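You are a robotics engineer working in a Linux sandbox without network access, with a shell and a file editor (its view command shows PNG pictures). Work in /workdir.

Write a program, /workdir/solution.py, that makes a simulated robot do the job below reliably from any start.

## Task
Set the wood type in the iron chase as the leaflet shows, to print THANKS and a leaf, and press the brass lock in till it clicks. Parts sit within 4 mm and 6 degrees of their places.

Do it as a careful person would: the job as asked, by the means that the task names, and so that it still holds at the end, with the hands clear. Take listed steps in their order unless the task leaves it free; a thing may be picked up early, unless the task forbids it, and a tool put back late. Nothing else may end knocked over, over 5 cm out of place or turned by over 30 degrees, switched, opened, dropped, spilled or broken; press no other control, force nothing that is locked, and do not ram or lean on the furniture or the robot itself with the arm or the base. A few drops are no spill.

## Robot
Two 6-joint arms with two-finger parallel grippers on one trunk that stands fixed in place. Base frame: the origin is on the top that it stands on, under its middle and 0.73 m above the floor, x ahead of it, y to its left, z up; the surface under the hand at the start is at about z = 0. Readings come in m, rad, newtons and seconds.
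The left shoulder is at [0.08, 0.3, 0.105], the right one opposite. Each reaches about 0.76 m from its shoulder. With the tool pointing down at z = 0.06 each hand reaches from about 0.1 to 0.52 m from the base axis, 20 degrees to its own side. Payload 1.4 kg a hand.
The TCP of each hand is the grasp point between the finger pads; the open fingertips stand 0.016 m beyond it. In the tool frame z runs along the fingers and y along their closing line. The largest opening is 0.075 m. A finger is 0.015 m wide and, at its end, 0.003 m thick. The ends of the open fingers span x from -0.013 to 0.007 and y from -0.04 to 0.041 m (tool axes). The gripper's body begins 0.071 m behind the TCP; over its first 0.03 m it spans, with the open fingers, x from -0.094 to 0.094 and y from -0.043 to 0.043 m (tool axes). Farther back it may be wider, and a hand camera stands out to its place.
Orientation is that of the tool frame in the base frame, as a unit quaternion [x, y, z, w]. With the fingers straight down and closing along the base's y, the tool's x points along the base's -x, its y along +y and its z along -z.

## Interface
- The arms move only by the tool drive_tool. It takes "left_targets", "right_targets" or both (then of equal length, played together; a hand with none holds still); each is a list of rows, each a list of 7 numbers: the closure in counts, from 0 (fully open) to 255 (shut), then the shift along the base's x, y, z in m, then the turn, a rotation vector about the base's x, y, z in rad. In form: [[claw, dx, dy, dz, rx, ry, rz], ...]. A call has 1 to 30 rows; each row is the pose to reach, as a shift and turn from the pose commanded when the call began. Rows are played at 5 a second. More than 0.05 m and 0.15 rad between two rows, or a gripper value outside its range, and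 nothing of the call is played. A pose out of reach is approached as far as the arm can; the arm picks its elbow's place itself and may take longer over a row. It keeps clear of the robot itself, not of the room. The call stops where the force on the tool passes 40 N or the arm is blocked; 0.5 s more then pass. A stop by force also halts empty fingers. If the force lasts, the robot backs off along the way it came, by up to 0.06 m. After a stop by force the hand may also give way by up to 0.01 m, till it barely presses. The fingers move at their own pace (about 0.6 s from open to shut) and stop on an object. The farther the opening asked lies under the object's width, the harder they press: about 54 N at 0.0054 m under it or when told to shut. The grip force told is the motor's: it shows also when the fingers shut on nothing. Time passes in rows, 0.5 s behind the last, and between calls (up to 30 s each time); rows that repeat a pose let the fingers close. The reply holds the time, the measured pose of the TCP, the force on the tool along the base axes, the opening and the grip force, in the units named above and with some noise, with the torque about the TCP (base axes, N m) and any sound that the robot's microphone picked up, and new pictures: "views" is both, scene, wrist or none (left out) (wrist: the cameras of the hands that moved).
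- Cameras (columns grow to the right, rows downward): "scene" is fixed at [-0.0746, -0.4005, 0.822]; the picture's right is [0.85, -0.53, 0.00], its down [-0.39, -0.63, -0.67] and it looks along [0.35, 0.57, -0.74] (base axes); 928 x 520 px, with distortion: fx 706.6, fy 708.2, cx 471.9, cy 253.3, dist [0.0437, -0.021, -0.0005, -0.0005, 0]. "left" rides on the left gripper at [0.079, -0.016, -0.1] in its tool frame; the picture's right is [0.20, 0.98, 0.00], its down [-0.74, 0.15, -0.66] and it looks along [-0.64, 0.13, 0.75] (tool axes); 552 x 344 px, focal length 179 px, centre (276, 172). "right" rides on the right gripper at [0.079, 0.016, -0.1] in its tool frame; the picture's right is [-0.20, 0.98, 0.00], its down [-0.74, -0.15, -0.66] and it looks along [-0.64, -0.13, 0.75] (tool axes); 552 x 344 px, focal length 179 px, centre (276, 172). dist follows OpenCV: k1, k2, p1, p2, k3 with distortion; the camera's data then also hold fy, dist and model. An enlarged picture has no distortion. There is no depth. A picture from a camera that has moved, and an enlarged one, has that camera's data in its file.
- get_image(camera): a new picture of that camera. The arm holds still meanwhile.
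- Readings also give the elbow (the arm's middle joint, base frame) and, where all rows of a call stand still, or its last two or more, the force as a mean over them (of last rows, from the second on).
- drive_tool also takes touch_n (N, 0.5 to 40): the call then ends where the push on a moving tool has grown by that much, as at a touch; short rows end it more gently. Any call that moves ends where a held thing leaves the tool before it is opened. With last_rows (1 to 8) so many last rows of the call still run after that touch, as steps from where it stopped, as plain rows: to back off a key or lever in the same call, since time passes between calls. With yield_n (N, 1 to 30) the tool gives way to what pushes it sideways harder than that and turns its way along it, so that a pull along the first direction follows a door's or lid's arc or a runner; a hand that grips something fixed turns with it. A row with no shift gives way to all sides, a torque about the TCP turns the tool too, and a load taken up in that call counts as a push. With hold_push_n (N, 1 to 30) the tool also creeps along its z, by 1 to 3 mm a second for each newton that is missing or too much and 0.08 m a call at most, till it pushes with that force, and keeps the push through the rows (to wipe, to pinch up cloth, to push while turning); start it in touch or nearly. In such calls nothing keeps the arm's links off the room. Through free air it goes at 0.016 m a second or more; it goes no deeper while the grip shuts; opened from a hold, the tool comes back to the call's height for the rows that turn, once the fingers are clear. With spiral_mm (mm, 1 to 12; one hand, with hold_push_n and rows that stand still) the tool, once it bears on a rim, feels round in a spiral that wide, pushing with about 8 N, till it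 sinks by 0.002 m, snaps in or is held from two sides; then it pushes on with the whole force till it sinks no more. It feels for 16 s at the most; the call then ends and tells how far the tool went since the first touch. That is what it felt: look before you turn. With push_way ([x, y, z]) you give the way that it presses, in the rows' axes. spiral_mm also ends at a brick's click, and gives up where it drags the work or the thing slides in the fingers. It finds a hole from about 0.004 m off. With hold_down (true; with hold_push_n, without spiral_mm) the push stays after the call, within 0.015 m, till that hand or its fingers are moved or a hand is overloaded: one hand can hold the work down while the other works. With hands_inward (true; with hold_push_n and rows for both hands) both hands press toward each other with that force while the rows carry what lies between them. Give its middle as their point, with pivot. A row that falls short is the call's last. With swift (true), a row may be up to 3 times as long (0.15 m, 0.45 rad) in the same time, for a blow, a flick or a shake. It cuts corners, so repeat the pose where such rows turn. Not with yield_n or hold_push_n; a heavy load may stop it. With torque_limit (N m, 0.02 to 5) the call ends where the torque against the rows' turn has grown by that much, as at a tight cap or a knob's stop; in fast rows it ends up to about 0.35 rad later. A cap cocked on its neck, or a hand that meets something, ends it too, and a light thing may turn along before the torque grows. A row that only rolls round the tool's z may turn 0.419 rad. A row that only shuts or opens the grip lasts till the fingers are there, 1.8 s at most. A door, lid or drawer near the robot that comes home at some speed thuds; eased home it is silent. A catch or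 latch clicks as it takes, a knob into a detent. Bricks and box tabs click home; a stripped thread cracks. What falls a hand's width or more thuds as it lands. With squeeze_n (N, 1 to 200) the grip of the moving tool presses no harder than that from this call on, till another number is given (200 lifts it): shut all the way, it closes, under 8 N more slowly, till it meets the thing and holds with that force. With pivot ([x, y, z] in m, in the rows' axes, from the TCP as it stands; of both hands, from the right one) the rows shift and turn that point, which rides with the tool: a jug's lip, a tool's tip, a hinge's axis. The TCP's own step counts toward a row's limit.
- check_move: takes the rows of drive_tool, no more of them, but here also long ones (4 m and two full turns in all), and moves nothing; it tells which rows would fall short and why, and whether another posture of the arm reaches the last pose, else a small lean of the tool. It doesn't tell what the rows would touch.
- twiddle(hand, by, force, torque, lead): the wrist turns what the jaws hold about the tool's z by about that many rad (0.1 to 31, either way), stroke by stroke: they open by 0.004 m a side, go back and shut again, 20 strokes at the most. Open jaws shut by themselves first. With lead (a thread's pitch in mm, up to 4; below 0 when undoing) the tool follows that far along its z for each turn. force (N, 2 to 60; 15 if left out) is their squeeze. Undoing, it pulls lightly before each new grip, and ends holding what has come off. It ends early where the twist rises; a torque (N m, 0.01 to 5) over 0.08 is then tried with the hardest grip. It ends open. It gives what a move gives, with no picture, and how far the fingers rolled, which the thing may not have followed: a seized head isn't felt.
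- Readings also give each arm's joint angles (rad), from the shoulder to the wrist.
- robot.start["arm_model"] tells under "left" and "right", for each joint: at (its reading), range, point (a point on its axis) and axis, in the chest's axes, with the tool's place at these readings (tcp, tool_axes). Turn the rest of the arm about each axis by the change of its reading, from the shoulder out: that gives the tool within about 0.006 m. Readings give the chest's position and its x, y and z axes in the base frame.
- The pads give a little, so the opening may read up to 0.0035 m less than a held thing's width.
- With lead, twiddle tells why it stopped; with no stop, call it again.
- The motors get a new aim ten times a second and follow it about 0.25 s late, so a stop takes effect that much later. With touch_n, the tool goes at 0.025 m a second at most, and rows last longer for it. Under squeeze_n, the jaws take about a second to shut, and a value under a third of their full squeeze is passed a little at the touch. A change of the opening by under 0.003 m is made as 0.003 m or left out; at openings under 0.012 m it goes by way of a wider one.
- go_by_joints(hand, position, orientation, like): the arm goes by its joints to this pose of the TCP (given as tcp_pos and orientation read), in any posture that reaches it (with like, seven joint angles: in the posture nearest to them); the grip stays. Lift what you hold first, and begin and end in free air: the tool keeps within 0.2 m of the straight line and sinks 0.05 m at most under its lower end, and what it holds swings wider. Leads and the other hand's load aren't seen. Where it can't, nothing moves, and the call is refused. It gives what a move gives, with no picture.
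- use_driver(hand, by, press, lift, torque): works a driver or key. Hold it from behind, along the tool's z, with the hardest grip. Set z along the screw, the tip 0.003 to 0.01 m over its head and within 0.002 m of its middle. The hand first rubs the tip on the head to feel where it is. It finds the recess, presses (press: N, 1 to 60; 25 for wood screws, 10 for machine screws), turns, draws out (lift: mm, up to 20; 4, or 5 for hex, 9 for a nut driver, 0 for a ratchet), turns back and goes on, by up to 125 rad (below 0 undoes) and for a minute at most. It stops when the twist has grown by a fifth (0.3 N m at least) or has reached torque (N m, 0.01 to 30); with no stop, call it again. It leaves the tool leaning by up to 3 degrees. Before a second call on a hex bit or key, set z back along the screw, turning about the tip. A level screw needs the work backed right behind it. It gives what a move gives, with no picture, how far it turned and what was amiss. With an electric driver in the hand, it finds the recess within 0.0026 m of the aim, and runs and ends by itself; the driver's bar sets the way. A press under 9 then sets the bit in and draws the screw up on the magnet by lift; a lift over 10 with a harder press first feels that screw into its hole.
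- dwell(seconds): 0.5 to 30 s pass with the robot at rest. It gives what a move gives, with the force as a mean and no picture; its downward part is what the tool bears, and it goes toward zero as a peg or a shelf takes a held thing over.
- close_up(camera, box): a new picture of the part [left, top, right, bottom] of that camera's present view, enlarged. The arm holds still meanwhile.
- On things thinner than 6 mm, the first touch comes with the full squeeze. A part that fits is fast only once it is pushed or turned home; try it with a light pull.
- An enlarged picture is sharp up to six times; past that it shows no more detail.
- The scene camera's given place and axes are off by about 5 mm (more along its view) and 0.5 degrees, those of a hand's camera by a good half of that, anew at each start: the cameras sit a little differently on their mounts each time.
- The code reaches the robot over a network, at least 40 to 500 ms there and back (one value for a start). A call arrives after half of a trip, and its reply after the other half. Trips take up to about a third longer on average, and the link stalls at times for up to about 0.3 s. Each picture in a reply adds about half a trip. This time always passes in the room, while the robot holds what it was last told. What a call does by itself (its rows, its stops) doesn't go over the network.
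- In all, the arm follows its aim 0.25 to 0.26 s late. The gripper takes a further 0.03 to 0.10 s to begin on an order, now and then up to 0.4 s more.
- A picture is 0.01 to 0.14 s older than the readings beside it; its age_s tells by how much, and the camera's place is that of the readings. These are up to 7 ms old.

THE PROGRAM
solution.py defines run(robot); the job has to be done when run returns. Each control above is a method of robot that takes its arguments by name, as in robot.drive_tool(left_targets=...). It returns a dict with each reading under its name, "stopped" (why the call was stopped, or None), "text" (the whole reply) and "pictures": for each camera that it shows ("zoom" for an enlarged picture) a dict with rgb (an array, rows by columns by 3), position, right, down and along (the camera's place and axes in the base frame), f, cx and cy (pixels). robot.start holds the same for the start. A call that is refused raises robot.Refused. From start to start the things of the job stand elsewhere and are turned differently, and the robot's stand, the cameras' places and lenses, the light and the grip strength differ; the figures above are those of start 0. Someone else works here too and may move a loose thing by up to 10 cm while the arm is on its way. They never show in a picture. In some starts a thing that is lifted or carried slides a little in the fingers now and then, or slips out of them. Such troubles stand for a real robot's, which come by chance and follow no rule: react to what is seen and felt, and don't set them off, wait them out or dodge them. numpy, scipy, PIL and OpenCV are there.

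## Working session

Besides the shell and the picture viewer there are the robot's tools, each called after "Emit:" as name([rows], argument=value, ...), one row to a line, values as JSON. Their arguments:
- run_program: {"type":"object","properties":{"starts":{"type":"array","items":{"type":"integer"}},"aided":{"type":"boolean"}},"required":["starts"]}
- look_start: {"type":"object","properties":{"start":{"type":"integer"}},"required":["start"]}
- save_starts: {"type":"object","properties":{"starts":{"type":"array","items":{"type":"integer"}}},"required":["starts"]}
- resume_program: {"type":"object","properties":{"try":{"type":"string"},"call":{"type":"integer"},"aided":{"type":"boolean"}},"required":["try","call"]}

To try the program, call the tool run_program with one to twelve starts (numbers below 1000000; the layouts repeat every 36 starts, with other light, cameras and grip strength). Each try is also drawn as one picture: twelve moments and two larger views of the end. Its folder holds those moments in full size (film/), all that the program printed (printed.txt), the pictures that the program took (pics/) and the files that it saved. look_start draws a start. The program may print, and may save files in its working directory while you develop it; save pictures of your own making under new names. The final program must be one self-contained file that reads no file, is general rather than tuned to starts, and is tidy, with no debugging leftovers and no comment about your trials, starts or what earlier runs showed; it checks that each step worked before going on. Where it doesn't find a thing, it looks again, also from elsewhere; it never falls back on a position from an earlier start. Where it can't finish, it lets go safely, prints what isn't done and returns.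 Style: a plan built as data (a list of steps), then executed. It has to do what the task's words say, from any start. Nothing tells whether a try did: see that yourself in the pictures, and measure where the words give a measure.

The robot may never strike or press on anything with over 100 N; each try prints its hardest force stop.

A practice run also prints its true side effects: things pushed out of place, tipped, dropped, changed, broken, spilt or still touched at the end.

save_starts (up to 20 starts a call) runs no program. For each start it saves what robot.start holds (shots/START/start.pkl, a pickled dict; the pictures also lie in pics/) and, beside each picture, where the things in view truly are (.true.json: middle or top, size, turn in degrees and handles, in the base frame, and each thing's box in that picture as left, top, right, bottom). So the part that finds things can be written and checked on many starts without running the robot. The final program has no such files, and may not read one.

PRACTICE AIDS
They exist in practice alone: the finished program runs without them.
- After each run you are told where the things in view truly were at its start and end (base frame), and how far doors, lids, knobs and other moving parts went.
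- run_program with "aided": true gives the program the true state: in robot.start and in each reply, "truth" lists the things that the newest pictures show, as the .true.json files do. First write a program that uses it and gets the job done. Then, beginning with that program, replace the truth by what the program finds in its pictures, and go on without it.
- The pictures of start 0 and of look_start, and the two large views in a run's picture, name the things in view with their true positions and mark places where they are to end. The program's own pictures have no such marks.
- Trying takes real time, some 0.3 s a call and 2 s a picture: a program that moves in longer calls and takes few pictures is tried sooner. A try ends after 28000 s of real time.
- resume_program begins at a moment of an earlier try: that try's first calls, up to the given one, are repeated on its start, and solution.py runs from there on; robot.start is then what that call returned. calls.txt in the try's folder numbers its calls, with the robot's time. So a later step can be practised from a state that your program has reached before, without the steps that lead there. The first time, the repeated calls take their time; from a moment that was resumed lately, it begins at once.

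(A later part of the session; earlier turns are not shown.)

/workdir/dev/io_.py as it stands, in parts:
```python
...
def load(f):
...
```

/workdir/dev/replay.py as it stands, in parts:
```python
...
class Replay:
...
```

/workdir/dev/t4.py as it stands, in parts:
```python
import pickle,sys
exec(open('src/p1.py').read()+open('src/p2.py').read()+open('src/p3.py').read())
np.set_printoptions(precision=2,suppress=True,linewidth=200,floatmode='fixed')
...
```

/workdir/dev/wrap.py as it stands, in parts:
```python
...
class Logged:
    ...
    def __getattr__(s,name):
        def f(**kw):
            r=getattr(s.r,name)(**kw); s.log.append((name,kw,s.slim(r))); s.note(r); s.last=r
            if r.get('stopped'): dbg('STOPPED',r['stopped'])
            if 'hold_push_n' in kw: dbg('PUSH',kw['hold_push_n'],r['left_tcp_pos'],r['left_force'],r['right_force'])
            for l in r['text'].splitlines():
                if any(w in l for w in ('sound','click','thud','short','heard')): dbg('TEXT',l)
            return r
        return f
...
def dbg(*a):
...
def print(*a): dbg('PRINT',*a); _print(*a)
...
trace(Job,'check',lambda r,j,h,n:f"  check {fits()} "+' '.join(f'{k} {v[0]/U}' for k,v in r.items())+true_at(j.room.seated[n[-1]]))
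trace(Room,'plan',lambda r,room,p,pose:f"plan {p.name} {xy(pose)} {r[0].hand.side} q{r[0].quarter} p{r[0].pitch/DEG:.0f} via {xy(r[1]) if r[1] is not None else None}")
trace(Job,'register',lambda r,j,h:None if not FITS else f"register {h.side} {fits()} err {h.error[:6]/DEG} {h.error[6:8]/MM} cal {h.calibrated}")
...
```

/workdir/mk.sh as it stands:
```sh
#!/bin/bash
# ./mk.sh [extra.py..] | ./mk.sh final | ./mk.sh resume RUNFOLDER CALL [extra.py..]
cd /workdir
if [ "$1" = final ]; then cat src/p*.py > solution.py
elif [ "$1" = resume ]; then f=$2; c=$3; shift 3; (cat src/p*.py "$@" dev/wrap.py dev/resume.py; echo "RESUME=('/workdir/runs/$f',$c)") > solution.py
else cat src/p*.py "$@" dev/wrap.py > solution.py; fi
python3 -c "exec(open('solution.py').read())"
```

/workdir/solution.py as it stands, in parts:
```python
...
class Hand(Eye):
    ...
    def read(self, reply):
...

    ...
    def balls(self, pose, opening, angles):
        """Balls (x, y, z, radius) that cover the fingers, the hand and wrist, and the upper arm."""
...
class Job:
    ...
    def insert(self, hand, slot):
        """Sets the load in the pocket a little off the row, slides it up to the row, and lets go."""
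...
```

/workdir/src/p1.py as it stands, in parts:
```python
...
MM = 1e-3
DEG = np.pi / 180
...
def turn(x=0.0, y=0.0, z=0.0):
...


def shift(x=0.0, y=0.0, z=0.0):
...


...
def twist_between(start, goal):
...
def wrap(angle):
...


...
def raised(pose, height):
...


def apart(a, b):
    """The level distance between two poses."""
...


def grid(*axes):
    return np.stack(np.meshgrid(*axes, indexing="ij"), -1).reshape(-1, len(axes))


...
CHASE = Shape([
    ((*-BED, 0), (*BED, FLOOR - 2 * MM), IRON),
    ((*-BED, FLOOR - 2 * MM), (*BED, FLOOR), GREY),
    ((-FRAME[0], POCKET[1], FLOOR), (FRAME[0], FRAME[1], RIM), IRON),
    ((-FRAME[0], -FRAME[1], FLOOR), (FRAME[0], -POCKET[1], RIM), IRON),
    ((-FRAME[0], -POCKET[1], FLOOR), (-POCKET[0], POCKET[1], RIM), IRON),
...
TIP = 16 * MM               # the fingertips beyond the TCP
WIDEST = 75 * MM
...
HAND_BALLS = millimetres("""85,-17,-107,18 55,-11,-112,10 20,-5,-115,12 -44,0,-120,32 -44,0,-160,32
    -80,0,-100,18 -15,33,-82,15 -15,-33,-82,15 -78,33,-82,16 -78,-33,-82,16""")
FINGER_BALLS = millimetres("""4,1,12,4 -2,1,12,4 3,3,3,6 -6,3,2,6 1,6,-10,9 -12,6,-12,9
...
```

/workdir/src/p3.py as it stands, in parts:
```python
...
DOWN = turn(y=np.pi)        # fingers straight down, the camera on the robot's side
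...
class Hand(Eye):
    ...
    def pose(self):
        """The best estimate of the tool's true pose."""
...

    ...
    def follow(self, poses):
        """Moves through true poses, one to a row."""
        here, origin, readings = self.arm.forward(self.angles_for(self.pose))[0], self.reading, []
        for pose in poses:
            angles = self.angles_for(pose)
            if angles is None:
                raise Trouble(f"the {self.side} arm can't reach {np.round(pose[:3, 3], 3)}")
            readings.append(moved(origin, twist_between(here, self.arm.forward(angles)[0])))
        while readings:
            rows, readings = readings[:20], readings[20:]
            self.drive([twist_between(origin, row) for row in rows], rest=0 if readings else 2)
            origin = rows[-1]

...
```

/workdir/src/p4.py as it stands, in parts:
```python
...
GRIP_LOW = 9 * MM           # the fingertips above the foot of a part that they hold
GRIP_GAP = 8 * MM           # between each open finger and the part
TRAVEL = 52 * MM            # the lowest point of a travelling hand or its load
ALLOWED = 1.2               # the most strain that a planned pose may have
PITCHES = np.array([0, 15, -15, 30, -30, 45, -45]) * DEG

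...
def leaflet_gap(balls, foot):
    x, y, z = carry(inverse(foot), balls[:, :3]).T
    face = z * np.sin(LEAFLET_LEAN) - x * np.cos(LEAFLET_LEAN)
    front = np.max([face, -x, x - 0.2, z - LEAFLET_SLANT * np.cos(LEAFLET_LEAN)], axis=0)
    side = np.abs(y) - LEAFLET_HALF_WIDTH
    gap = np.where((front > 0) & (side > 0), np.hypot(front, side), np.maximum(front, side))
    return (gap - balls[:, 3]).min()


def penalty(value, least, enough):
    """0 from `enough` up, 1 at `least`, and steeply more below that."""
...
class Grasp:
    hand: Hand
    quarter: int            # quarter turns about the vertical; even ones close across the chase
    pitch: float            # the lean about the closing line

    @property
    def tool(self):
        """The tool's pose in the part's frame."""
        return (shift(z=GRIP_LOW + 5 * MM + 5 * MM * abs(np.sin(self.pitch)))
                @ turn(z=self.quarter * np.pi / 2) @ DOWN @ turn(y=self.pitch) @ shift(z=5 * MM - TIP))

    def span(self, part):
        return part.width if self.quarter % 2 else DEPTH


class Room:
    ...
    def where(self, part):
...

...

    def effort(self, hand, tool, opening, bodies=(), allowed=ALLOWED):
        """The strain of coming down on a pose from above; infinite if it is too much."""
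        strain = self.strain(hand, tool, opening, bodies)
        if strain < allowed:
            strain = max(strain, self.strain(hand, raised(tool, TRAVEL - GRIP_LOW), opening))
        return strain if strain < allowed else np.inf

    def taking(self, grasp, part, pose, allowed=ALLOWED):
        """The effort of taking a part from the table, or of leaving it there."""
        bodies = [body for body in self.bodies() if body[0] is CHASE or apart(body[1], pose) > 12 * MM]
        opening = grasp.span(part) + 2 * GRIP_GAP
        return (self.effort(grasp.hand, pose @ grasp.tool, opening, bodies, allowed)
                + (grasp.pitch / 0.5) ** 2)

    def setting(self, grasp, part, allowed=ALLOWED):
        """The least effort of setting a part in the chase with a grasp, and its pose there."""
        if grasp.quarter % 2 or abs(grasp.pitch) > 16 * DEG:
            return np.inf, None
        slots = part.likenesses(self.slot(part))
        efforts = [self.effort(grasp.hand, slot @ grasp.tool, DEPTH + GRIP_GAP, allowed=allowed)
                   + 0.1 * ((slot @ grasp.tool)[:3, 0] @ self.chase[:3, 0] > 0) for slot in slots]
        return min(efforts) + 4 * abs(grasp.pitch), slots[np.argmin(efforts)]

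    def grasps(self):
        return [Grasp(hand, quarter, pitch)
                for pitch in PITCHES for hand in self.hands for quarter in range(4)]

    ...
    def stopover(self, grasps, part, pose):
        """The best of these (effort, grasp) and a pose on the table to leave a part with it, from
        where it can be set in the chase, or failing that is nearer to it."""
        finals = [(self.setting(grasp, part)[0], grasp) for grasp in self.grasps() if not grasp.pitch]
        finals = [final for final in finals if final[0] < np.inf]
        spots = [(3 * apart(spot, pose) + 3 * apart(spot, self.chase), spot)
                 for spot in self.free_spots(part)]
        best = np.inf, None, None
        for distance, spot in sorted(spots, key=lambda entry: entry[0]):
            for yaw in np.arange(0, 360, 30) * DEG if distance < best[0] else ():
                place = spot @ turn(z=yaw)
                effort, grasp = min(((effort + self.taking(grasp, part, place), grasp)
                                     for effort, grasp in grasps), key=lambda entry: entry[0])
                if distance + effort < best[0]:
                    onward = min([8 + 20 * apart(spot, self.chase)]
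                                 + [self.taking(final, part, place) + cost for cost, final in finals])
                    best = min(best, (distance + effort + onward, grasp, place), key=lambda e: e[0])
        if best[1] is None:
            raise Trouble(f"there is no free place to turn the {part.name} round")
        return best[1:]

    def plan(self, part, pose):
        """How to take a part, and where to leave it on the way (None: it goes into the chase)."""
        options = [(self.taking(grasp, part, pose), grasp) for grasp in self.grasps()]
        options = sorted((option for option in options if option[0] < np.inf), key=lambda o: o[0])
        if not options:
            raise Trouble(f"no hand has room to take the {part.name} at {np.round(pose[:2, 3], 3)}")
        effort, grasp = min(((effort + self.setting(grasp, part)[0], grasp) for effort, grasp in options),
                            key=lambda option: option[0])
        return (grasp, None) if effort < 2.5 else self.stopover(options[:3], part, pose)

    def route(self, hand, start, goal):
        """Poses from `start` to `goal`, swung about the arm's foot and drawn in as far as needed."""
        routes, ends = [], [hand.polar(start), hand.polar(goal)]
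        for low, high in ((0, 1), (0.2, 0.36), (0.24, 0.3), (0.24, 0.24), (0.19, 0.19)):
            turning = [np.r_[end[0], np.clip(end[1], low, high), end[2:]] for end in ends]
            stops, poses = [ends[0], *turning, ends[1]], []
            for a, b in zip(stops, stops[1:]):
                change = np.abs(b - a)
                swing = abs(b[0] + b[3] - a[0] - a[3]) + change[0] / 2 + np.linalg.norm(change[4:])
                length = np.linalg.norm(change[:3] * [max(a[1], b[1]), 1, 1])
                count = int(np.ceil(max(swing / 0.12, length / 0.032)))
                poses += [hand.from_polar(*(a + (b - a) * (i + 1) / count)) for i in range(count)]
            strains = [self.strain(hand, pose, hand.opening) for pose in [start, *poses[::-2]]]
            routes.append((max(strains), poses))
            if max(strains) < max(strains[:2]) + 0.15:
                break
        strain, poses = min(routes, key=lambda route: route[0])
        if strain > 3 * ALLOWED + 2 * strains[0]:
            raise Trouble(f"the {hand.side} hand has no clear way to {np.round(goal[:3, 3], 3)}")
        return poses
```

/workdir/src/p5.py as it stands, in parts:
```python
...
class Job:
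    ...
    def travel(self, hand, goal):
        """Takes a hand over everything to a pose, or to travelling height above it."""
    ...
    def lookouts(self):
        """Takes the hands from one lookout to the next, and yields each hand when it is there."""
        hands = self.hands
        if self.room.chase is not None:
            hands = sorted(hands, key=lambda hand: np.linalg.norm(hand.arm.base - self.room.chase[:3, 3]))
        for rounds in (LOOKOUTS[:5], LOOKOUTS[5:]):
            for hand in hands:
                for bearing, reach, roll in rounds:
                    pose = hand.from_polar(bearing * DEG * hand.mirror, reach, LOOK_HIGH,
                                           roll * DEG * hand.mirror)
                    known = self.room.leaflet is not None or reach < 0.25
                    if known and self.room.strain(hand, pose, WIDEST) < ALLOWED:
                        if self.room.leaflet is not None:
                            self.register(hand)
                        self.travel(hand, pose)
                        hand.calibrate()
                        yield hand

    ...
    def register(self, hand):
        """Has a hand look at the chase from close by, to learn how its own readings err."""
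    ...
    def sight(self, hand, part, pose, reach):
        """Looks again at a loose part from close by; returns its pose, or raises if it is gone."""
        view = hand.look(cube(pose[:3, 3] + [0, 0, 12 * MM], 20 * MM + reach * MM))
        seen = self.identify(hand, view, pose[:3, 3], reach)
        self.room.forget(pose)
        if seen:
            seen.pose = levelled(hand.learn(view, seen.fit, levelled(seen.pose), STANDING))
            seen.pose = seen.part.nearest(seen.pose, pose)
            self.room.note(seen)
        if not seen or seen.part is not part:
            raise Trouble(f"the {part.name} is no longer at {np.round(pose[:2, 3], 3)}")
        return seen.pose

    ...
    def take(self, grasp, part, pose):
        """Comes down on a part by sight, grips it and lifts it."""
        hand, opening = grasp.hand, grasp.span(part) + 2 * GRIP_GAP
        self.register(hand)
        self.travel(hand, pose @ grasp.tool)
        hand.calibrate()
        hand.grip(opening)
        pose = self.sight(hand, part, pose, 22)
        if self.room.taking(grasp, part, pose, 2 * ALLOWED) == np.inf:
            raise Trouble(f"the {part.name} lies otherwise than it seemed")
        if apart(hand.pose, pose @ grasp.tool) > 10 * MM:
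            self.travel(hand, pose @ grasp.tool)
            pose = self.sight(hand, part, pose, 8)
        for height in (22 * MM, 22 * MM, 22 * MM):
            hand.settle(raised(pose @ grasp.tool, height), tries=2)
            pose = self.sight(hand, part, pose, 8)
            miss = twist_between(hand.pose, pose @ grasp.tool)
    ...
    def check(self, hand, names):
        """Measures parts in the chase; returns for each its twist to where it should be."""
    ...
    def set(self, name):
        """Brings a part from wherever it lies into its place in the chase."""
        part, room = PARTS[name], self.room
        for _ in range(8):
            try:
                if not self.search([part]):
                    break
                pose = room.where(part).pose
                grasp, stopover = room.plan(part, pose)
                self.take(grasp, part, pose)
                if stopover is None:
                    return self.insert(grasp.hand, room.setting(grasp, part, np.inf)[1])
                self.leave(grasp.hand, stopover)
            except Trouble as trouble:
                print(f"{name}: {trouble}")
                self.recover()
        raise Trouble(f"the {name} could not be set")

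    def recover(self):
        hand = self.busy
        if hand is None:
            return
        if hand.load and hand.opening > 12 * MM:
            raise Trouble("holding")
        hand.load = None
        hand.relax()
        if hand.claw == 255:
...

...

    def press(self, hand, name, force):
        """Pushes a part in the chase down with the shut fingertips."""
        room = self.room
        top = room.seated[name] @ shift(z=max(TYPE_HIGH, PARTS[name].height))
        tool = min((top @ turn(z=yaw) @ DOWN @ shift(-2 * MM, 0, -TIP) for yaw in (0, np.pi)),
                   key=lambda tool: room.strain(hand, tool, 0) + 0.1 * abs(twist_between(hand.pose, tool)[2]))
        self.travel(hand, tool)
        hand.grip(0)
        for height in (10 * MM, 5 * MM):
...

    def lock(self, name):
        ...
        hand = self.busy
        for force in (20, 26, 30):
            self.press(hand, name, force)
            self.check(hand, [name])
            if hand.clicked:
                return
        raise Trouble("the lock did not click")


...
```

View /workdir/runs/013_start6/film.png

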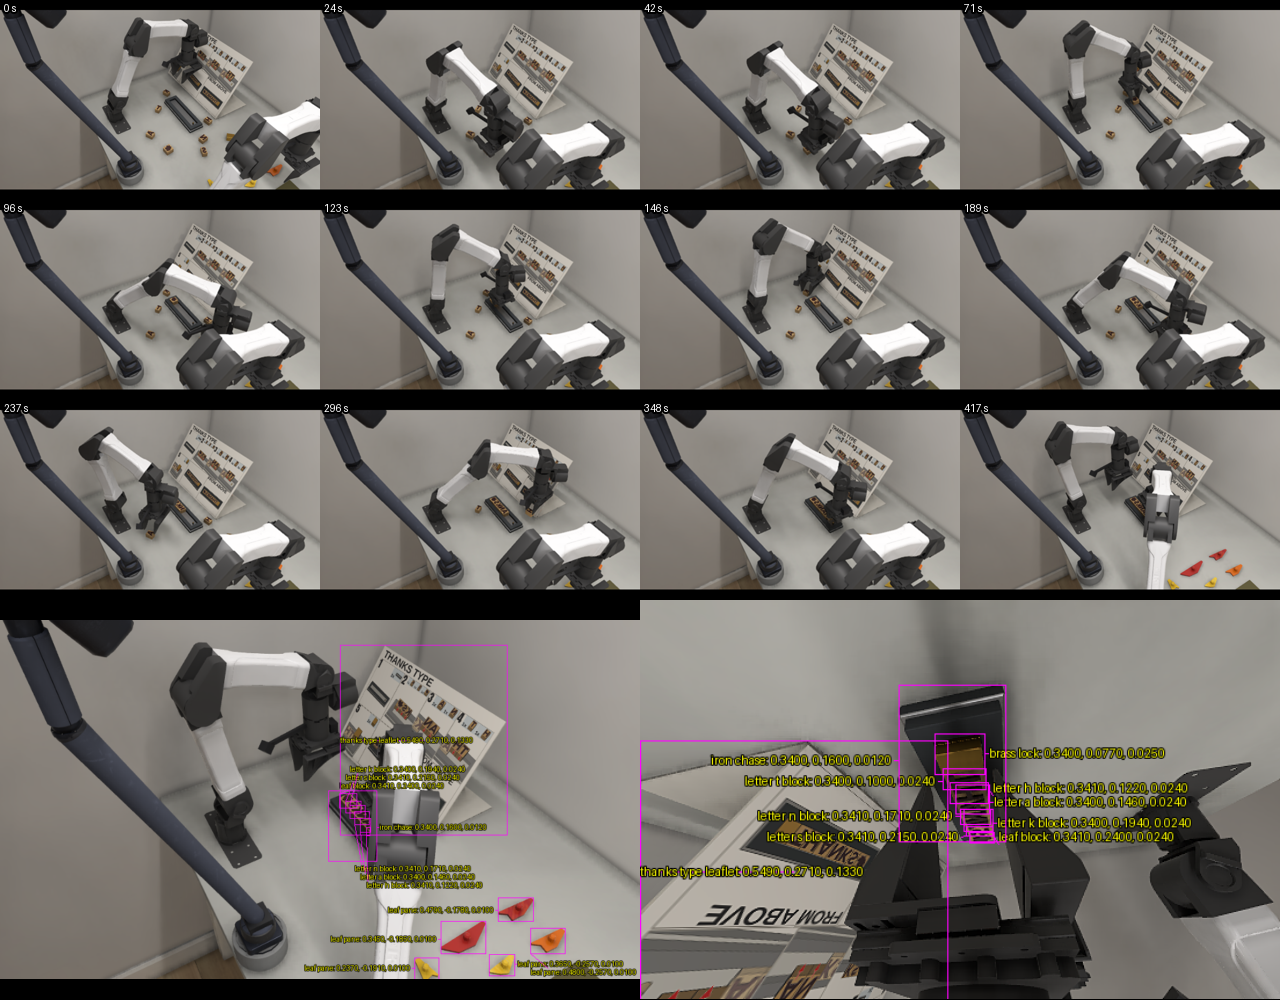

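```bash
cd /workdir; cat > dev/moves.py <<'E'
import pickle,sys,numpy as np
for f in sys.argv[1:]:
    L=pickle.load(open(f'runs/{f}/log.pkl','rb')); last={}
    for i,(n,kw,r) in enumerate(L):
        for t in r.get('truth') or []:
            if any(k in t['name'] for k in ('leaflet','chase','frame','mat')):
                c=(*t['centre'],t['yaw'])
                if t['name'] in last and np.abs(np.subtract(c,last[t['name']][0])*[1,1,1,.001]).max()>.0011: print(f,t['name'],last[t['name']][1],'->',i,last[t['name']][0],c); last[t['name']]=(c,i)
                last[t['name']]=(last.get(t['name'],(c,))[0],i)
E
python3 dev/moves.py 013_start{1,2,3,4,5,6}; sed -n '/^\[2[0-9]\]/p' runs/013_start1/dbg.txt | head -0; grep -B8 -A8 PRINT runs/013_start1/dbg.txt | cut -c1-170; for i in 1 2 3 4 5; do grep -E 'PUSH|TEXT' runs/013_start$i/dbg.txt; tail -3 runs/013_start$i/dbg.txt | cut -c1-170; done
```

```text
013_start3 thanks type leaflet 62 -> 63 (0.577, 0.352, 0.133, -99.0) (0.581, 0.352, 0.133, -98.0)
013_start4 thanks type leaflet 235 -> 236 (0.528, 0.095, 0.133, -90.0) (0.532, 0.095, 0.133, -91.0)
013_start6 thanks type leaflet 215 -> 216 (0.546, 0.265, 0.133, -89.0) (0.548, 0.266, 0.133, -89.0)
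013_start6 thanks type leaflet 219 -> 221 (0.548, 0.266, 0.133, -89.0) (0.549, 0.271, 0.133, -89.0)
[137]   watch ch:0.99/123 S:0.97/66 inch [ -0.0  -0.5  -0.2 -25.7  -0.6  17.9] held [ 0.6 -0.1 -0.2  0.7  0.2 23.3] lag [ 1.3  0.7 -1.5]
[140]   watch ch:1.00/106 S:1.00/40 leaf:0.88/59 inch [  0.2  -1.7  -0.3 -35.4   0.2  17.1] held [ 0.6 -0.0 -0.2  0.6  0.2 23.3] lag [-0.3  9.1 -1.3]
[143]   watch ch:0.98/124 S:0.90/44 K:0.75/30 inch [  0.9  -2.3  -0.6 -32.6   0.1  17.4] held [ 0.6 -0.0 -0.2  0.6  0.2 23.3] lag [ 1.0  2.0 -9.4]
[148]   check ch:0.99/382 ch:1.00/209 S:1.00/57 K:1.00/77 S [-0.4 -0.9  0.2 -0.9 -1.0  1.7] K [ 0.1 -0.6  0.3 -0.9  0.3  0.8]TRUE k [289 144  24] -90d t0
[148] ===== N
[148] plan N (392,-47,0 128d t0) left q2 p-15 via None
[151]   id left {N0.77 H0.72} N:0.97/197 H:0.99/168 -> N 0.87 (393,-47,2 128d t1) TRUE n [387 -54  12] 128d t0
[154]   id left {N0.84 H0.78} N:0.97/194 H:0.98/165 -> N 0.91 (394,-46,0 128d t0) TRUE n [387 -54  12] 128d t0
[157] PRINT N: the fingers did not get down beside the N
[159] plan N (394,-46,0 128d t0) left q2 p-15 via None
[159] register left N:0.80/147 err [-0.2  0.1 -0.0 -1.7  0.8 -0.3] [-3.1  6.2] cal True
[161]   id left {N0.74 H0.69} N:0.97/197 H:0.99/166 -> N 0.85 (394,-45,-1 129d t0) TRUE n [387 -54  12] 128d t0
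[163]   id left {N0.83 H0.79} N:0.97/195 H:0.94/158 -> N 0.90 (394,-45,0 129d t0) TRUE n [387 -54  12] 128d t0
[168]   watch N:0.87/172 (394,-46,54 129d t0) held [ 0.1 15.0 -0.1  3.8  0.3 25.0] lag [ 1.2  2.1 -0.9]
[171]   watch ch:0.98/251 K:1.00/127 ch:0.99/190 K:1.00/100 inch [-0.3  0.2 -0.1 -1.7 -1.9 53.4] held [ 0.1 15.0 -0.1  3.8  0.3 25.1] lag [0.0 0.0 0.0]
[173]   watch ch:0.98/193 K:1.00/72 inch [ 0.1 -0.1 -0.0 -3.3  0.8 40.4] held [ 0.1 15.0 -0.1  3.8  0.3 25.0] lag [-0.5 -0.4  0.5]
[175]   watch ch:0.97/179 K:1.00/72 inch [ 0.2 -0.1 -0.0 -3.2  1.1 35.6] held [ 0.1 15.0 -0.1  3.8  0.3 25.0] lag [-1.8 -0.4 -1.0]
[350] PUSH 20 [0.2917, 0.0301, 0.051] [-0.5, -1.0, 19.9] [0.6, 0.2, 0.6]
[350] TEXT heard: snap
[350] TEXT heard: snap
[357]   check ch:1.00/126 lock:0.98/79 ch:0.93/150 lock:1.00/77 ch:1.00/197 ch:0.92/114 lock:0.97/76 lock [-1.4 -2.3  0.2  1.8 -0.3 -0.9]TRUE lock [290  26  23] 89d t0
[358] cpu 24 pics 154
[350] PUSH 20 [0.342, 0.1285, 0.049] [-1.9, -1.2, 17.8] [-0.4, -0.7, -0.5]
[350] TEXT heard: snap
[350] TEXT heard: snap
[356]   check ch:0.98/158 lock:0.97/57 ch:0.97/152 lock:0.94/67 ch:1.00/224 ch:0.91/129 lock:0.94/76 lock [-1.0 -1.0 -0.3 -0.7 -0.9  2.5]TRUE t [340 150  24] -90d t0
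[358] cpu 27 pics 152
[343] PUSH 20 [0.3412, 0.163, 0.0499] [-1.7, -2.1, 18.6] [1.2, 0.6, -0.4]
[343] TEXT heard: snap
[343] TEXT heard: snap
[350]   check ch:0.94/151 lock:0.94/68 ch:0.94/132 lock:0.94/64 ch:1.00/165 ch:0.93/136 lock:0.96/81 lock [-2.1 -0.9 -0.6 -0.4 -1.2  2.2]TRUE lock [340 176  23] -90d t0
[351] cpu 23 pics 143
[342] PUSH 20 [0.2961, 0.035, 0.0547] [0.2, -2.4, 18.4] [-0.4, -1.3, -0.4]
[342] TEXT heard: snap
[342] TEXT heard: snap
[349]   check ch:0.98/139 lock:0.92/69 ch:0.97/157 lock:0.94/61 ch:1.00/249 ch:0.96/144 lock:0.96/98 lock [-1.8 -1.7 -0.9  1.1 -0.5 -0.3]TRUE lock [290  26  23] 90d t0
[350] cpu 26 pics 149
[340] PUSH 20 [0.3428, 0.0236, 0.0521] [0.0, -2.1, 17.4] [-0.5, 0.1, -0.6]
[340] TEXT heard: snap
[340] TEXT heard: snap
[347]   check ch:1.00/126 lock:0.95/79 ch:1.00/129 lock:0.99/79 ch:0.99/175 ch:0.92/135 lock:0.99/103 lock [-1.3 -2.0 -0.6  1.6 -0.4 -0.7]TRUE lock [340  26  23] 90d t0
[348] cpu 26 pics 151
```

```bash
cd /workdir; cat > dev/t9.py <<'E'
import sys; sys.path.insert(0,'dev')
from replay import *
def upto(folder,call):
    g={'OFFLINE':True}; exec(open(f'runs/{folder}/solution.py').read(),g)
    R=Replay('runs/'+folder,stop=call)
    try: g['run'](R)
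    except End: pass
    return g,R
if __name__=='__main__':
  for folder,call in (('013_start3',63),('013_start4',236),('013_start6',216)):
    g,R=upto(folder,call); j=g['JOB'][0]; h=j.busy; room=j.room; T=g['LR'][0].truth
    print(folder,[l[:150] for l in g['DBG'][-3:-1]], [R.log[i][0] for i in range(call-3,call+1)])
    off=room.chase[:2,3]-np.array(T['iron chase']['centre'][:2]); t=[x for x in R.log[0][2]['truth'] if 'leaflet' in x['name']][0]
    print(' leaflet est',g['xy'](room.leaflet),'true centre+off',np.round((np.array(t['centre'][:2])+off)*1000),t['yaw'],t['size'],'centre in est frame',np.round(1000*g['carry'](g['inverse'](room.leaflet),np.r_[np.array(t['centre'][:2])+off,0])))
    f,w,u=h.balls(h.pose,h.opening,h.angles); B=np.vstack([f,w])
    gaps=[g['leaflet_gap'](b[None],room.leaflet) for b in B]; o=np.argsort(gaps)[:4]
    print(' hand',g['xy'](h.pose),'open',h.opening,[(int(i),round(gaps[i]*1000),np.round(1000*g['carry'](g['inverse'](room.leaflet),B[i,:3])).tolist(),np.round(1000*g['carry'](g['inverse'](h.pose),B[i,:3])).tolist()) for i in o])
E
python3 dev/t9.py
```

```text
013_start3 ['[55]   id left {S0.69 N0.52} S:0.99/177 -> S 0.84 (409,232,-1 1d t1) TRUE s [407 247  12] -179d t0', '[58]   id left {S0.77 N0.57} S:0.99/166 -> S 0.88 (409,233,-1 1d t0) TRUE s [407 247  12] -179d t0'] ['drive_tool', 'close_up', 'drive_tool', 'drive_tool']
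 leaflet est (495,361,0 -9d t0) true centre+off [580.0 340.0] -99.0 [0.42, 0.193, 0.265] centre in est frame [87.0 -8.0  0.0]
 hand (410,233,23 -179d t179) open 0.0478 [(33, 17, [43.0, -130.0, 189.0], [-105.0, -10.0, -167.0]), (31, 19, [20.0, -158.0, 104.0], [-78.0, -33.0, -82.0]), (21, 21, [11.0, -165.0, 88.0], [-68.0, -38.0, -66.0]), (30, 29, [8.0, -93.0, 104.0], [-78.0, 33.0, -82.0])]
013_start4 ['[232]   id left {H0.79 T0.42} H:1.00/173 -> H 0.89 (373,219,-4 37d t1) TRUE h [381 216  12] -144d t0', '[235]   id left {H0.82 T0.46} H:1.00/170 -> H 0.91 (373,218,-1 37d t1) TRUE h [381 216  12] -144d t0'] ['drive_tool', 'drive_tool', 'close_up', 'drive_tool']
 leaflet est (432,106,0 0d t0) true centre+off [523.0 100.0] -90.0 [0.42, 0.193, 0.265] centre in est frame [91.0 -6.0  0.0]
 hand (377,217,33 -143d t179) open 0.048 [(21, 17, [21.0, 122.0, 99.0], [-68.0, -38.0, -66.0]), (31, 19, [26.0, 132.0, 115.0], [-78.0, -33.0, -82.0]), (33, 25, [40.0, 127.0, 199.0], [-87.0, -46.0, -165.0]), (20, 33, [-2.0, 102.0, 95.0], [-38.0, -40.0, -62.0])]
leaf: the left arm stopped in row 7 (left hand): the held thing left the tool; the commanded pose is now the measured one
013_start6 ['[212]   id left {H0.77 T0.39} H:1.00/170 -> H 0.88 (420,53,-1 13d t0) TRUE h [411  59  12] -167d t0', '[214]   id left {H0.84 T0.44} H:1.00/169 -> H 0.92 (420,53,-0 13d t0) TRUE h [411  59  12] -167d t0'] ['drive_tool', 'close_up', 'drive_tool', 'drive_tool']
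 leaflet est (461,258,0 3d t0) true centre+off [555.0 259.0] -89.0 [0.42, 0.193, 0.265] centre in est frame [94.0 -5.0  0.0]
 hand (419,52,27 -168d t180) open 0.0477 [(31, 16, [29.0, -223.0, 110.0], [-78.0, -33.0, -82.0]), (21, 21, [20.0, -230.0, 94.0], [-68.0, -38.0, -66.0]), (30, 23, [19.0, -158.0, 110.0], [-78.0, 33.0, -82.0]), (27, 23, [26.0, -191.0, 128.0], [-80.0, 0.0, -100.0])]
```

```bash
cd /workdir; python3 - <<'E'
p=open('src/p1.py').read()
p=p.replace('''    -80,0,-100,18 -15,33,-82,15 -15,-33,-82,15 -78,33,-82,16 -78,-33,-82,16""")''','''    -80,0,-100,18 -15,33,-82,15 -15,-33,-82,15 -86,35,-79,12 -86,-35,-79,12 -86,35,-95,12
    -86,-35,-95,12 -86,0,-79,12""")''')
open('src/p1.py','w').write(p)
p=open('src/p4.py').read()
p=p.replace('''ALLOWED = 1.2               # the most strain that a planned pose may have
''','''EASY, ALLOWED = 1.0, 2.3    # the strain of a pose with some margin left, and with none
''')
p=p.replace('''    return (gap - balls[:, 3]).min()


def penalty''','''    return (gap - balls[:, 3]).min() - 9 * MM


def penalty''')
p=p.replace('''    pitch: float            # the lean about the closing line
''','''    pitch: float            # the lean about the closing line
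    gap: float = GRIP_GAP
''')
p=p.replace('''    def effort(self, hand, tool, opening, bodies=(), allowed=ALLOWED):
        """The strain of coming down on a pose from above; infinite if it is too much."""
        strain = self.strain(hand, tool, opening, bodies)
        if strain < allowed:
            strain = max(strain, self.strain(hand, raised(tool, TRAVEL - GRIP_LOW), opening))
        return strain if strain < allowed else np.inf

    def taking(self, grasp, part, pose, allowed=ALLOWED):
        """The effort of taking a part from the table, or of leaving it there."""
        bodies = [body for body in self.bodies() if body[0] is CHASE or apart(body[1], pose) > 12 * MM]
        opening = grasp.span(part) + 2 * GRIP_GAP
        return (self.effort(grasp.hand, pose @ grasp.tool, opening, bodies, allowed)
                + (grasp.pitch / 0.5) ** 2)

    def setting(self, grasp, part, allowed=ALLOWED):
''','''    def effort(self, hand, tool, opening, bodies=()):
        """The cost of coming down on a pose from above; infinite if the strain is too much."""
        strain = self.strain(hand, tool, opening, bodies)
        if strain < ALLOWED:
            strain = max(strain, self.strain(hand, raised(tool, TRAVEL - GRIP_LOW), opening))
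        return strain + 8 * max(0, strain - EASY) if strain < ALLOWED else np.inf

    def taking(self, grasp, part, pose):
        """The effort of taking a part from the table, or of leaving it there."""
        bodies = [body for body in self.bodies() if body[0] is CHASE or apart(body[1], pose) > 12 * MM]
        opening = grasp.span(part) + 2 * grasp.gap
        return (self.effort(grasp.hand, pose @ grasp.tool, opening, bodies)
                + (grasp.pitch / 0.5) ** 2 + 3 * (1 - grasp.gap / GRIP_GAP))

    def setting(self, grasp, part):
''')
p=p.replace("DEPTH + GRIP_GAP, allowed=allowed)","DEPTH + GRIP_GAP)")
p=p.replace('''        return [Grasp(hand, quarter, pitch)
                for pitch in PITCHES for hand in self.hands for quarter in range(4)]''','''        return [Grasp(hand, quarter, pitch, gap) for gap in (GRIP_GAP, GRIP_GAP / 2)
                for pitch in PITCHES for hand in self.hands for quarter in range(4)]''')
p=p.replace("for grasp in self.grasps() if not grasp.pitch]","for grasp in self.grasps()[:8]]")
p=p.replace("return (grasp, None) if effort < 2.5 else","return (grasp, None) if effort < options[0][0] + 2.5 else")
p=p.replace("if strain > 3 * ALLOWED + 2 * strains[0]:","if strain > 1.5 * ALLOWED + 2 * strains[0]:")
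open('src/p4.py','w').write(p)
p=open('src/p5.py').read()
p=p.replace("self.room.strain(hand, pose, WIDEST) < ALLOWED","self.room.strain(hand, pose, WIDEST) < EASY")
p=p.replace('''        hand, opening = grasp.hand, grasp.span(part) + 2 * GRIP_GAP
        self.register(hand)
''','''        hand, opening = grasp.hand, grasp.span(part) + 2 * grasp.gap
        expected = self.room.taking(grasp, part, pose)
        self.register(hand)
''')
p=p.replace("if self.room.taking(grasp, part, pose, 2 * ALLOWED) == np.inf:","if self.room.taking(grasp, part, pose) > expected + 2:")
p=p.replace("room.setting(grasp, part, np.inf)[1]","room.setting(grasp, part)[1]")
p=p.replace('''    def press(self, hand, name, force):''','''    def press(self, name, force):''')
p=p.replace('''        tool = min((top @ turn(z=yaw) @ DOWN @ shift(-2 * MM, 0, -TIP) for yaw in (0, np.pi)),
                   key=lambda tool: room.strain(hand, tool, 0) + 0.1 * abs(twist_between(hand.pose, tool)[2]))
        self.travel(hand, tool)
''','''        tools = [top @ turn(z=yaw) @ DOWN @ shift(-2 * MM, 0, -TIP) for yaw in (0, np.pi)]
        hand, tool = min(itertools.product(self.hands, tools), key=lambda way: room.effort(*way, 0)
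                         + 0.1 * np.linalg.norm(twist_between(way[0].pose, way[1])))
        self.register(hand)
        self.travel(hand, tool)
''')
p=p.replace('''        hand = self.busy
        for force in (20, 26, 30):
            self.press(hand, name, force)
            self.check(hand, [name])
            if hand.clicked:
''','''        for force in (20, 26, 30):
            self.press(name, force)
            self.check(self.busy, [name])
            if self.busy.clicked:
''')
p=p.replace("np.round(pose[:2, 3], 3)","where(pose)")
open('src/p5.py','w').write(p)
p=open('src/p4.py').read()
p=p.replace("np.round(pose[:2, 3], 3)","where(pose)").replace("np.round(goal[:3, 3], 3)","where(goal)")
open('src/p4.py','w').write(p)
p=open('src/p3.py').read()
p=p.replace("np.round(pose[:3, 3], 3)","where(pose)")
open('src/p3.py','w').write(p)
p=open('src/p1.py').read()
p=p.replace('''def grid(*axes):''','''def where(pose):
    return "({:.3f}, {:.3f}, {:.3f})".format(*pose[:3, 3])


def grid(*axes):''')
open('src/p1.py','w').write(p)
p=open('dev/wrap.py').read()
p=p.replace("p{r[0].pitch/DEG:.0f} via","p{r[0].pitch/DEG:.0f} g{r[0].gap/MM:.0f} e{room.taking(r[0],p,pose):.1f} via")
p=p.replace("""            for l in r['text'].splitlines():
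                if any(w in l for w in ('sound','click','thud','short','heard')): dbg('TEXT',l)
""","""            for l in set(r['text'].splitlines()):
                if any(w in l for w in ('sound','click','thud','short','heard')): dbg('TEXT',l)
""")
open('dev/wrap.py','w').write(p)
E
./mk.sh; python3 - <<'E'
import pickle,numpy as np
np.set_printoptions(suppress=True,precision=4,linewidth=200)
L=pickle.load(open('runs/013_start1/log.pkl','rb'))
for i in range(152,160):
    n,kw,r=L[i]
    print(i,n,np.round(kw.get('left_targets',[[0]])[-1],4),r.get('left_tcp_pos'),r.get('left_force'),r.get('left_joint angles'))
E
```

```text
152 drive_tool [92.     -0.0007 -0.0005 -0.0189  0.001   0.0116  0.0004] [0.3859, -0.048, 0.0506] [0.4, 0.4, -0.2] [0.813, 0.806, 0.0, 0.977, 1.119, 1.534, -0.084]
153 drive_tool [92.      0.0007  0.0004 -0.0018  0.0029  0.0017  0.0007] [0.3863, -0.0477, 0.0488] [-1.2, 0.6, 0.0] [0.812, 0.815, 0.0, 0.97, 1.124, 1.534, -0.084]
154 close_up [0] None None None
155 drive_tool [92.      0.0009  0.0006 -0.0217 -0.0036 -0.0009  0.0006] [0.3878, -0.0493, 0.0289] [-1.0, -0.1, 0.4] [0.812, 0.824, 0.0, 1.033, 1.049, 1.534, -0.084]
156 drive_tool [92.     -0.0006  0.0022 -0.0018 -0.0015  0.0026 -0.0014] [0.3861, -0.0463, 0.021] [1.1, -1.4, -0.6] [0.808, 0.819, 0.0, 1.073, 1.021, 1.529, -0.086]
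157 close_up [0] None None None
158 drive_tool [92.     -0.0015 -0.002  -0.0027  0.0056  0.0031 -0.0001] [0.3856, -0.048, 0.0219] [-1.3, 0.5, 0.1] [0.812, 0.82, 0.0, 1.065, 1.026, 1.531, -0.084]
159 drive_tool [92.     -0.      0.      0.0473  0.      0.     -0.    ] [0.3851, -0.0471, 0.0674] [0.0, 0.0, -0.2] [0.812, 0.824, 0.0, 0.88, 1.213, 1.531, -0.084]
```

Emit:
run_program(starts=[7,8,9,10,11,12], aided=true)

```text
start 7: the program ran to its end; ended at 427 s after 367 calls; force stops 0; side effects: none; picture: runs/014_start7/film.png
truly, at the start (base frame, m): leaf block middle [0.39, 0.329, 0.012], turned -100.0 degrees; letter s block middle [0.276, 0.115, 0.012], turned 178.0 degrees; letter k block middle [0.191, 0.115, 0.012], turned 142.0 degrees; letter n block middle [0.511, -0.101, 0.012], turned -110.0 degrees; letter a block middle [0.218, -0.063, 0.012], turned 130.0 degrees; letter h block middle [0.264, 0.261, 0.012], turned 78.0 degrees; letter t block middle [0.235, 0.343, 0.012], turned 93.0 degrees; brass lock middle [0.183, -0.206, 0.011], turned -75.0 degrees; leaf pane middle [0.365, -0.307, 0.01], turned -165.0 degrees; leaf pane middle [0.48, -0.307, 0.01], turned 35.0 degrees; leaf pane middle [0.345, -0.235, 0.01], turned 91.0 degrees; leaf pane middle [0.479, -0.228, 0.01], turned 134.0 degrees; thanks type leaflet middle [0.543, 0.17, 0.133], turned -88.0 degrees; leaf pane middle [0.25, -0.329, 0.01], turned 74.0 degrees; leaf pane middle [0.237, -0.241, 0.01], turned 89.0 degrees; iron chase middle [0.34, 0.11, 0.012], turned -90.0 degrees
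truly, at the end (base frame, m): leaf block middle [0.34, 0.19, 0.024], turned -90.0 degrees; letter s block middle [0.34, 0.165, 0.024], turned 90.0 degrees; letter k block middle [0.34, 0.144, 0.024], turned -90.0 degrees; letter n block middle [0.34, 0.121, 0.024], turned 90.0 degrees; letter a block middle [0.34, 0.096, 0.024], turned -90.0 degrees; letter h block middle [0.341, 0.072, 0.024], turned -90.0 degrees; letter t block middle [0.34, 0.05, 0.024], turned -90.0 degrees; brass lock middle [0.34, 0.026, 0.023], turned -90.0 degrees; leaf pane middle [0.25, -0.329, 0.01], turned 74.0 degrees; leaf pane middle [0.237, -0.241, 0.01], turned 89.0 degrees; leaf pane middle [0.365, -0.307, 0.01], turned -165.0 degrees; leaf pane middle [0.345, -0.235, 0.01], turned 91.0 degrees; iron chase middle [0.34, 0.11, 0.012], turned -90.0 degrees; large silicone mat middle [0.36, -0.49, 0.001], turned -90.0 degrees; leaf frame middle [0.36, -0.492, 0.006], turned -90.0 degrees; leaf pane middle [0.48, -0.307, 0.01], turned 35.0 degrees
S: the S is no longer at (0.274, 0.122, 0.000)

start 8: the program ran to its end; ended at 341 s after 329 calls; force stops 0; side effects: none; picture: runs/014_start8/film.png
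truly, at the start (base frame, m): leaf block middle [0.301, 0.396, 0.012], turned -1.0 degrees; letter s block middle [0.307, -0.081, 0.012], turned 48.0 degrees; letter k block middle [0.389, 0.22, 0.012], turned -66.0 degrees; letter n block middle [0.188, 0.377, 0.012], turned 166.0 degrees; letter a block middle [0.183, 0.228, 0.012], turned 127.0 degrees; letter h block middle [0.394, 0.417, 0.012], turned 124.0 degrees; letter t block middle [0.238, 0.038, 0.012], turned -129.0 degrees; brass lock middle [0.39, 0.087, 0.011], turned -78.0 degrees; leaf pane middle [0.43, -0.207, 0.01], turned 35.0 degrees; leaf pane middle [0.315, -0.207, 0.01], turned -165.0 degrees; leaf frame middle [0.31, -0.392, 0.006], turned -90.0 degrees; large silicone mat middle [0.31, -0.39, 0.001], turned -90.0 degrees; iron chase middle [0.29, 0.21, 0.012], turned -90.0 degrees; thanks type leaflet middle [0.532, 0.154, 0.133], turned -91.0 degrees; leaf pane middle [0.429, -0.128, 0.01], turned 134.0 degrees; leaf pane middle [0.295, -0.135, 0.01], turned 91.0 degrees
truly, at the end (base frame, m): leaf block middle [0.29, 0.29, 0.024], turned -90.0 degrees; letter s block middle [0.29, 0.265, 0.024], turned -90.0 degrees; letter k block middle [0.29, 0.244, 0.024], turned -90.0 degrees; letter n block middle [0.291, 0.221, 0.024], turned 90.0 degrees; letter a block middle [0.291, 0.196, 0.024], turned -90.0 degrees; letter h block middle [0.29, 0.172, 0.024], turned -90.0 degrees; letter t block middle [0.29, 0.15, 0.024], turned -90.0 degrees; brass lock middle [0.29, 0.126, 0.023], turned -91.0 degrees; leaf pane middle [0.2, -0.229, 0.01], turned 74.0 degrees; iron chase middle [0.29, 0.21, 0.012], turned -90.0 degrees; leaf frame middle [0.31, -0.392, 0.006], turned -90.0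 degrees; large silicone mat middle [0.31, -0.39, 0.001], turned -90.0 degrees; leaf pane middle [0.315, -0.207, 0.01], turned -165.0 degrees; leaf pane middle [0.295, -0.135, 0.01], turned 91.0 degrees; leaf pane middle [0.187, -0.141, 0.01], turned 89.0 degrees; leaf pane middle [0.429, -0.128, 0.01], turned 134.0 degrees
N: the N is no longer at (0.199, 0.374, 0.000)

start 9: the program ran to its end; ended at 482 s after 378 calls; force stops 0; side effects: none; picture: runs/014_start9/film.png
truly, at the start (base frame, m): leaf block middle [0.161, 0.247, 0.012], turned 142.0 degrees; letter s block middle [0.415, 0.151, 0.012], turned -21.0 degrees; letter k block middle [0.419, 0.097, 0.012], turned 101.0 degrees; letter n block middle [0.191, 0.113, 0.012], turned 58.0 degrees; letter a block middle [0.222, 0.05, 0.012], turned 126.0 degrees; letter h block middle [0.166, 0.305, 0.012], turned 145.0 degrees; letter t block middle [0.275, 0.4, 0.012], turned 61.0 degrees; brass lock middle [0.383, 0.309, 0.011], turned -164.0 degrees; leaf pane middle [0.365, -0.257, 0.01], turned -165.0 degrees; leaf pane middle [0.48, -0.257, 0.01], turned 35.0 degrees; leaf pane middle [0.345, -0.185, 0.01], turned 91.0 degrees; iron chase middle [0.34, 0.16, 0.012], turned -90.0 degrees; leaf pane middle [0.479, -0.178, 0.01], turned 134.0 degrees; large silicone mat middle [0.36, -0.44, 0.001], turned -90.0 degrees; leaf frame middle [0.36, -0.442, 0.006], turned -90.0 degrees; leaf pane middle [0.237, -0.191, 0.01], turned 89.0 degrees
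truly, at the end (base frame, m): leaf block middle [0.34, 0.24, 0.024], turned -90.0 degrees; letter s block middle [0.34, 0.215, 0.024], turned -90.0 degrees; letter k block middle [0.341, 0.194, 0.024], turned -90.0 degrees; letter n block middle [0.34, 0.171, 0.024], turned 90.0 degrees; letter a block middle [0.341, 0.146, 0.024], turned -90.0 degrees; letter h block middle [0.341, 0.122, 0.024], turned -90.0 degrees; letter t block middle [0.34, 0.1, 0.024], turned -91.0 degrees; brass lock middle [0.34, 0.076, 0.023], turned 89.0 degrees; leaf pane middle [0.25, -0.279, 0.01], turned 74.0 degrees; leaf pane middle [0.237, -0.191, 0.01], turned 89.0 degrees; leaf pane middle [0.365, -0.257, 0.01], turned -165.0 degrees; leaf pane middle [0.345, -0.185, 0.01], turned 91.0 degrees; iron chase middle [0.34, 0.16, 0.012], turned -90.0 degrees; leaf frame middle [0.36, -0.442, 0.006], turned -90.0 degrees; large silicone mat middle [0.36, -0.44, 0.001], turned -90.0 degrees; leaf pane middle [0.48, -0.257, 0.01], turned 35.0 degrees

start 10: the program ran to its end; ended at 611 s after 523 calls; force stops 0; side effects: none; picture: runs/014_start10/film.png
truly, at the start (base frame, m): leaf block middle [0.061, 0.65, 0.012], turned 7.0 degrees; letter s block middle [0.367, 0.486, 0.012], turned 115.0 degrees; letter k block middle [0.218, 0.451, 0.012], turned -155.0 degrees; letter n block middle [0.311, 0.35, 0.012], turned 19.0 degrees; letter a block middle [0.326, 0.229, 0.012], turned -111.0 degrees; letter h block middle [0.366, 0.635, 0.012], turned -44.0 degrees; letter t block middle [0.169, 0.622, 0.012], turned 142.0 degrees; leaf pane middle [0.43, -0.264, 0.01], turned -93.0 degrees; leaf pane middle [0.295, -0.276, 0.01], turned 38.0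 degrees; leaf pane middle [0.429, 0.172, 0.01], turned 134.0 degrees; leaf pane middle [0.295, 0.165, 0.01], turned 91.0 degrees; thanks type leaflet middle [0.539, 0.491, 0.133], turned -79.0 degrees; leaf pane middle [0.194, -0.258, 0.01], turned -94.0 degrees; leaf pane middle [0.43, 0.093, 0.01], turned 35.0 degrees; leaf pane middle [0.315, 0.093, 0.01], turned -165.0 degrees; leaf frame middle [0.31, -0.092, 0.006], turned -90.0 degrees
truly, at the end (base frame, m): leaf block middle [0.29, 0.59, 0.024], turned -90.0 degrees; letter s block middle [0.29, 0.565, 0.024], turned 90.0 degrees; letter k block middle [0.289, 0.544, 0.024], turned -90.0 degrees; letter n block middle [0.29, 0.521, 0.024], turned 90.0 degrees; letter a block middle [0.29, 0.496, 0.024], turned -90.0 degrees; letter h block middle [0.29, 0.472, 0.024], turned -90.0 degrees; letter t block middle [0.29, 0.445, 0.024], turned -90.0 degrees; leaf pane middle [0.43, 0.093, 0.01], turned 35.0 degrees; leaf pane middle [0.295, -0.276, 0.01], turned 38.0 degrees; leaf pane middle [0.315, 0.093, 0.01], turned -165.0 degrees; leaf pane middle [0.194, -0.258, 0.01], turned -94.0 degrees; leaf pane middle [0.429, 0.172, 0.01], turned 134.0 degrees; large silicone mat middle [0.31, -0.09, 0.001], turned -90.0 degrees; leaf frame middle [0.31, -0.092, 0.006], turned -90.0 degrees; leaf pane middle [0.295, 0.165, 0.01], turned 91.0 degrees; leaf pane middle [0.43, -0.264, 0.01], turned -93.0 degrees
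lock: the lock is no longer at (0.399, 0.015, 0.000)
lock: the lock is no longer at (0.398, 0.014, 0.000)
lock: the lock is no longer at (0.398, 0.014, 0.000)
lock: the lock is no longer at (0.397, 0.014, 0.000)
lock: the lock is no longer at (0.397, 0.014, 0.000)
lock: the lock is no longer at (0.398, 0.014, 0.000)
lock: the lock is no longer at (0.399, 0.014, 0.000)
lock: the lock is no longer at (0.400, 0.014, 0.000)
Stopped: the lock could not be set. Not done: lock lock; inspect ;

start 11: the program ran to its end; ended at 576 s after 397 calls; force stops 0; side effects: none; picture: runs/014_start11/film.png
truly, at the start (base frame, m): leaf block middle [0.391, 0.012, 0.012], turned 34.0 degrees; letter s block middle [0.219, -0.099, 0.012], turned 36.0 degrees; letter k block middle [0.163, 0.184, 0.012], turned -49.0 degrees; letter n block middle [0.201, 0.044, 0.012], turned -129.0 degrees; letter a block middle [0.32, -0.135, 0.012], turned -9.0 degrees; letter h block middle [0.166, 0.245, 0.012], turned -34.0 degrees; letter t block middle [0.223, 0.364, 0.012], turned 166.0 degrees; brass lock middle [0.348, 0.289, 0.011], turned -138.0 degrees; leaf pane middle [0.43, -0.307, 0.01], turned 35.0 degrees; leaf pane middle [0.429, -0.228, 0.01], turned 134.0 degrees; leaf pane middle [0.315, -0.307, 0.01], turned -165.0 degrees; leaf pane middle [0.295, -0.235, 0.01], turned 91.0 degrees; thanks type leaflet middle [0.551, 0.159, 0.133], turned -91.0 degrees; iron chase middle [0.29, 0.11, 0.012], turned -90.0 degrees; large silicone mat middle [0.31, -0.49, 0.001], turned -90.0 degrees; leaf frame middle [0.31, -0.492, 0.006], turned -90.0 degrees
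truly, at the end (base frame, m): leaf block middle [0.29, 0.19, 0.024], turned -90.0 degrees; letter s block middle [0.29, 0.165, 0.024], turned -90.0 degrees; letter k block middle [0.29, 0.144, 0.024], turned -90.0 degrees; letter n block middle [0.29, 0.121, 0.024], turned 90.0 degrees; letter a block middle [0.29, 0.096, 0.024], turned -90.0 degrees; letter h block middle [0.291, 0.072, 0.024], turned 90.0 degrees; letter t block middle [0.291, 0.05, 0.024], turned -90.0 degrees; brass lock middle [0.29, 0.026, 0.023], turned 90.0 degrees; leaf pane middle [0.2, -0.329, 0.01], turned 74.0 degrees; leaf pane middle [0.315, -0.307, 0.01], turned -165.0 degrees; leaf pane middle [0.187, -0.241, 0.01], turned 89.0 degrees; leaf pane middle [0.295, -0.235, 0.01], turned 91.0 degrees; iron chase middle [0.29, 0.11, 0.012], turned -90.0 degrees; leaf pane middle [0.43, -0.307, 0.01], turned 35.0 degrees; large silicone mat middle [0.31, -0.49, 0.001], turned -90.0 degrees; leaf frame middle [0.31, -0.492, 0.006], turned -90.0 degrees
K: the K is no longer at (0.167, 0.187, 0.000)

start 12: the program ran to its end; ended at 503 s after 360 calls; force stops 0; side effects: none; picture: runs/014_start12/film.png
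truly, at the start (base frame, m): leaf block middle [0.258, 0.105, 0.012], turned 106.0 degrees; letter s block middle [0.196, 0.147, 0.012], turned -133.0 degrees; letter k block middle [0.251, 0.418, 0.012], turned -41.0 degrees; letter n block middle [0.23, 0.212, 0.012], turned -37.0 degrees; letter a block middle [0.346, -0.002, 0.012], turned 34.0 degrees; letter h block middle [0.132, 0.438, 0.012], turned 180.0 degrees; letter t block middle [0.345, 0.376, 0.012], turned -67.0 degrees; brass lock middle [0.124, 0.01, 0.011], turned -2.0 degrees; iron chase middle [0.34, 0.21, 0.012], turned -90.0 degrees; leaf pane middle [0.365, -0.207, 0.01], turned -165.0 degrees; thanks type leaflet middle [0.545, 0.246, 0.133], turned -79.0 degrees; leaf frame middle [0.36, -0.392, 0.006], turned -90.0 degrees; large silicone mat middle [0.36, -0.39, 0.001], turned -90.0 degrees; leaf pane middle [0.48, -0.207, 0.01], turned 35.0 degrees; leaf pane middle [0.25, -0.229, 0.01], turned 74.0 degrees; leaf pane middle [0.345, -0.135, 0.01], turned 91.0 degrees
truly, at the end (base frame, m): leaf block middle [0.34, 0.29, 0.024], turned -90.0 degrees; letter s block middle [0.341, 0.265, 0.024], turned 90.0 degrees; letter a block middle [0.341, 0.196, 0.024], turned -90.0 degrees; letter h block middle [0.34, 0.172, 0.024], turned 90.0 degrees; letter t block middle [0.34, 0.15, 0.024], turned -89.0 degrees; brass lock middle [0.124, 0.01, 0.011], turned -2.0 degrees; thanks type leaflet middle [0.654, 0.311, 0.133], turned -90.0 degrees; leaf pane middle [0.25, -0.229, 0.01], turned 74.0 degrees; leaf pane middle [0.365, -0.207, 0.01], turned -165.0 degrees; leaf frame middle [0.36, -0.392, 0.006], turned -90.0 degrees; large silicone mat middle [0.36, -0.39, 0.001], turned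 -90.0 degrees; leaf pane middle [0.237, -0.141, 0.01], turned 89.0 degrees; leaf pane middle [0.345, -0.135, 0.01], turned 91.0 degrees; iron chase middle [0.34, 0.21, 0.012], turned -90.0 degrees; leaf pane middle [0.48, -0.207, 0.01], turned 35.0 degrees; leaf pane middle [0.244, -0.558, 0.01], turned -94.0 degrees
lock: the lock is no longer at (0.564, 0.408, 0.000)
lock: the lock is no longer at (0.538, 0.405, 0.000)
lock: something holds the left hand back
lock: something holds the left hand back
lock: something holds the left hand back
lock: something holds the left hand back
lock: something holds the left hand back
lock: something holds the left hand back
Stopped: the lock could not be set. Not done: lock lock; inspect ;
```

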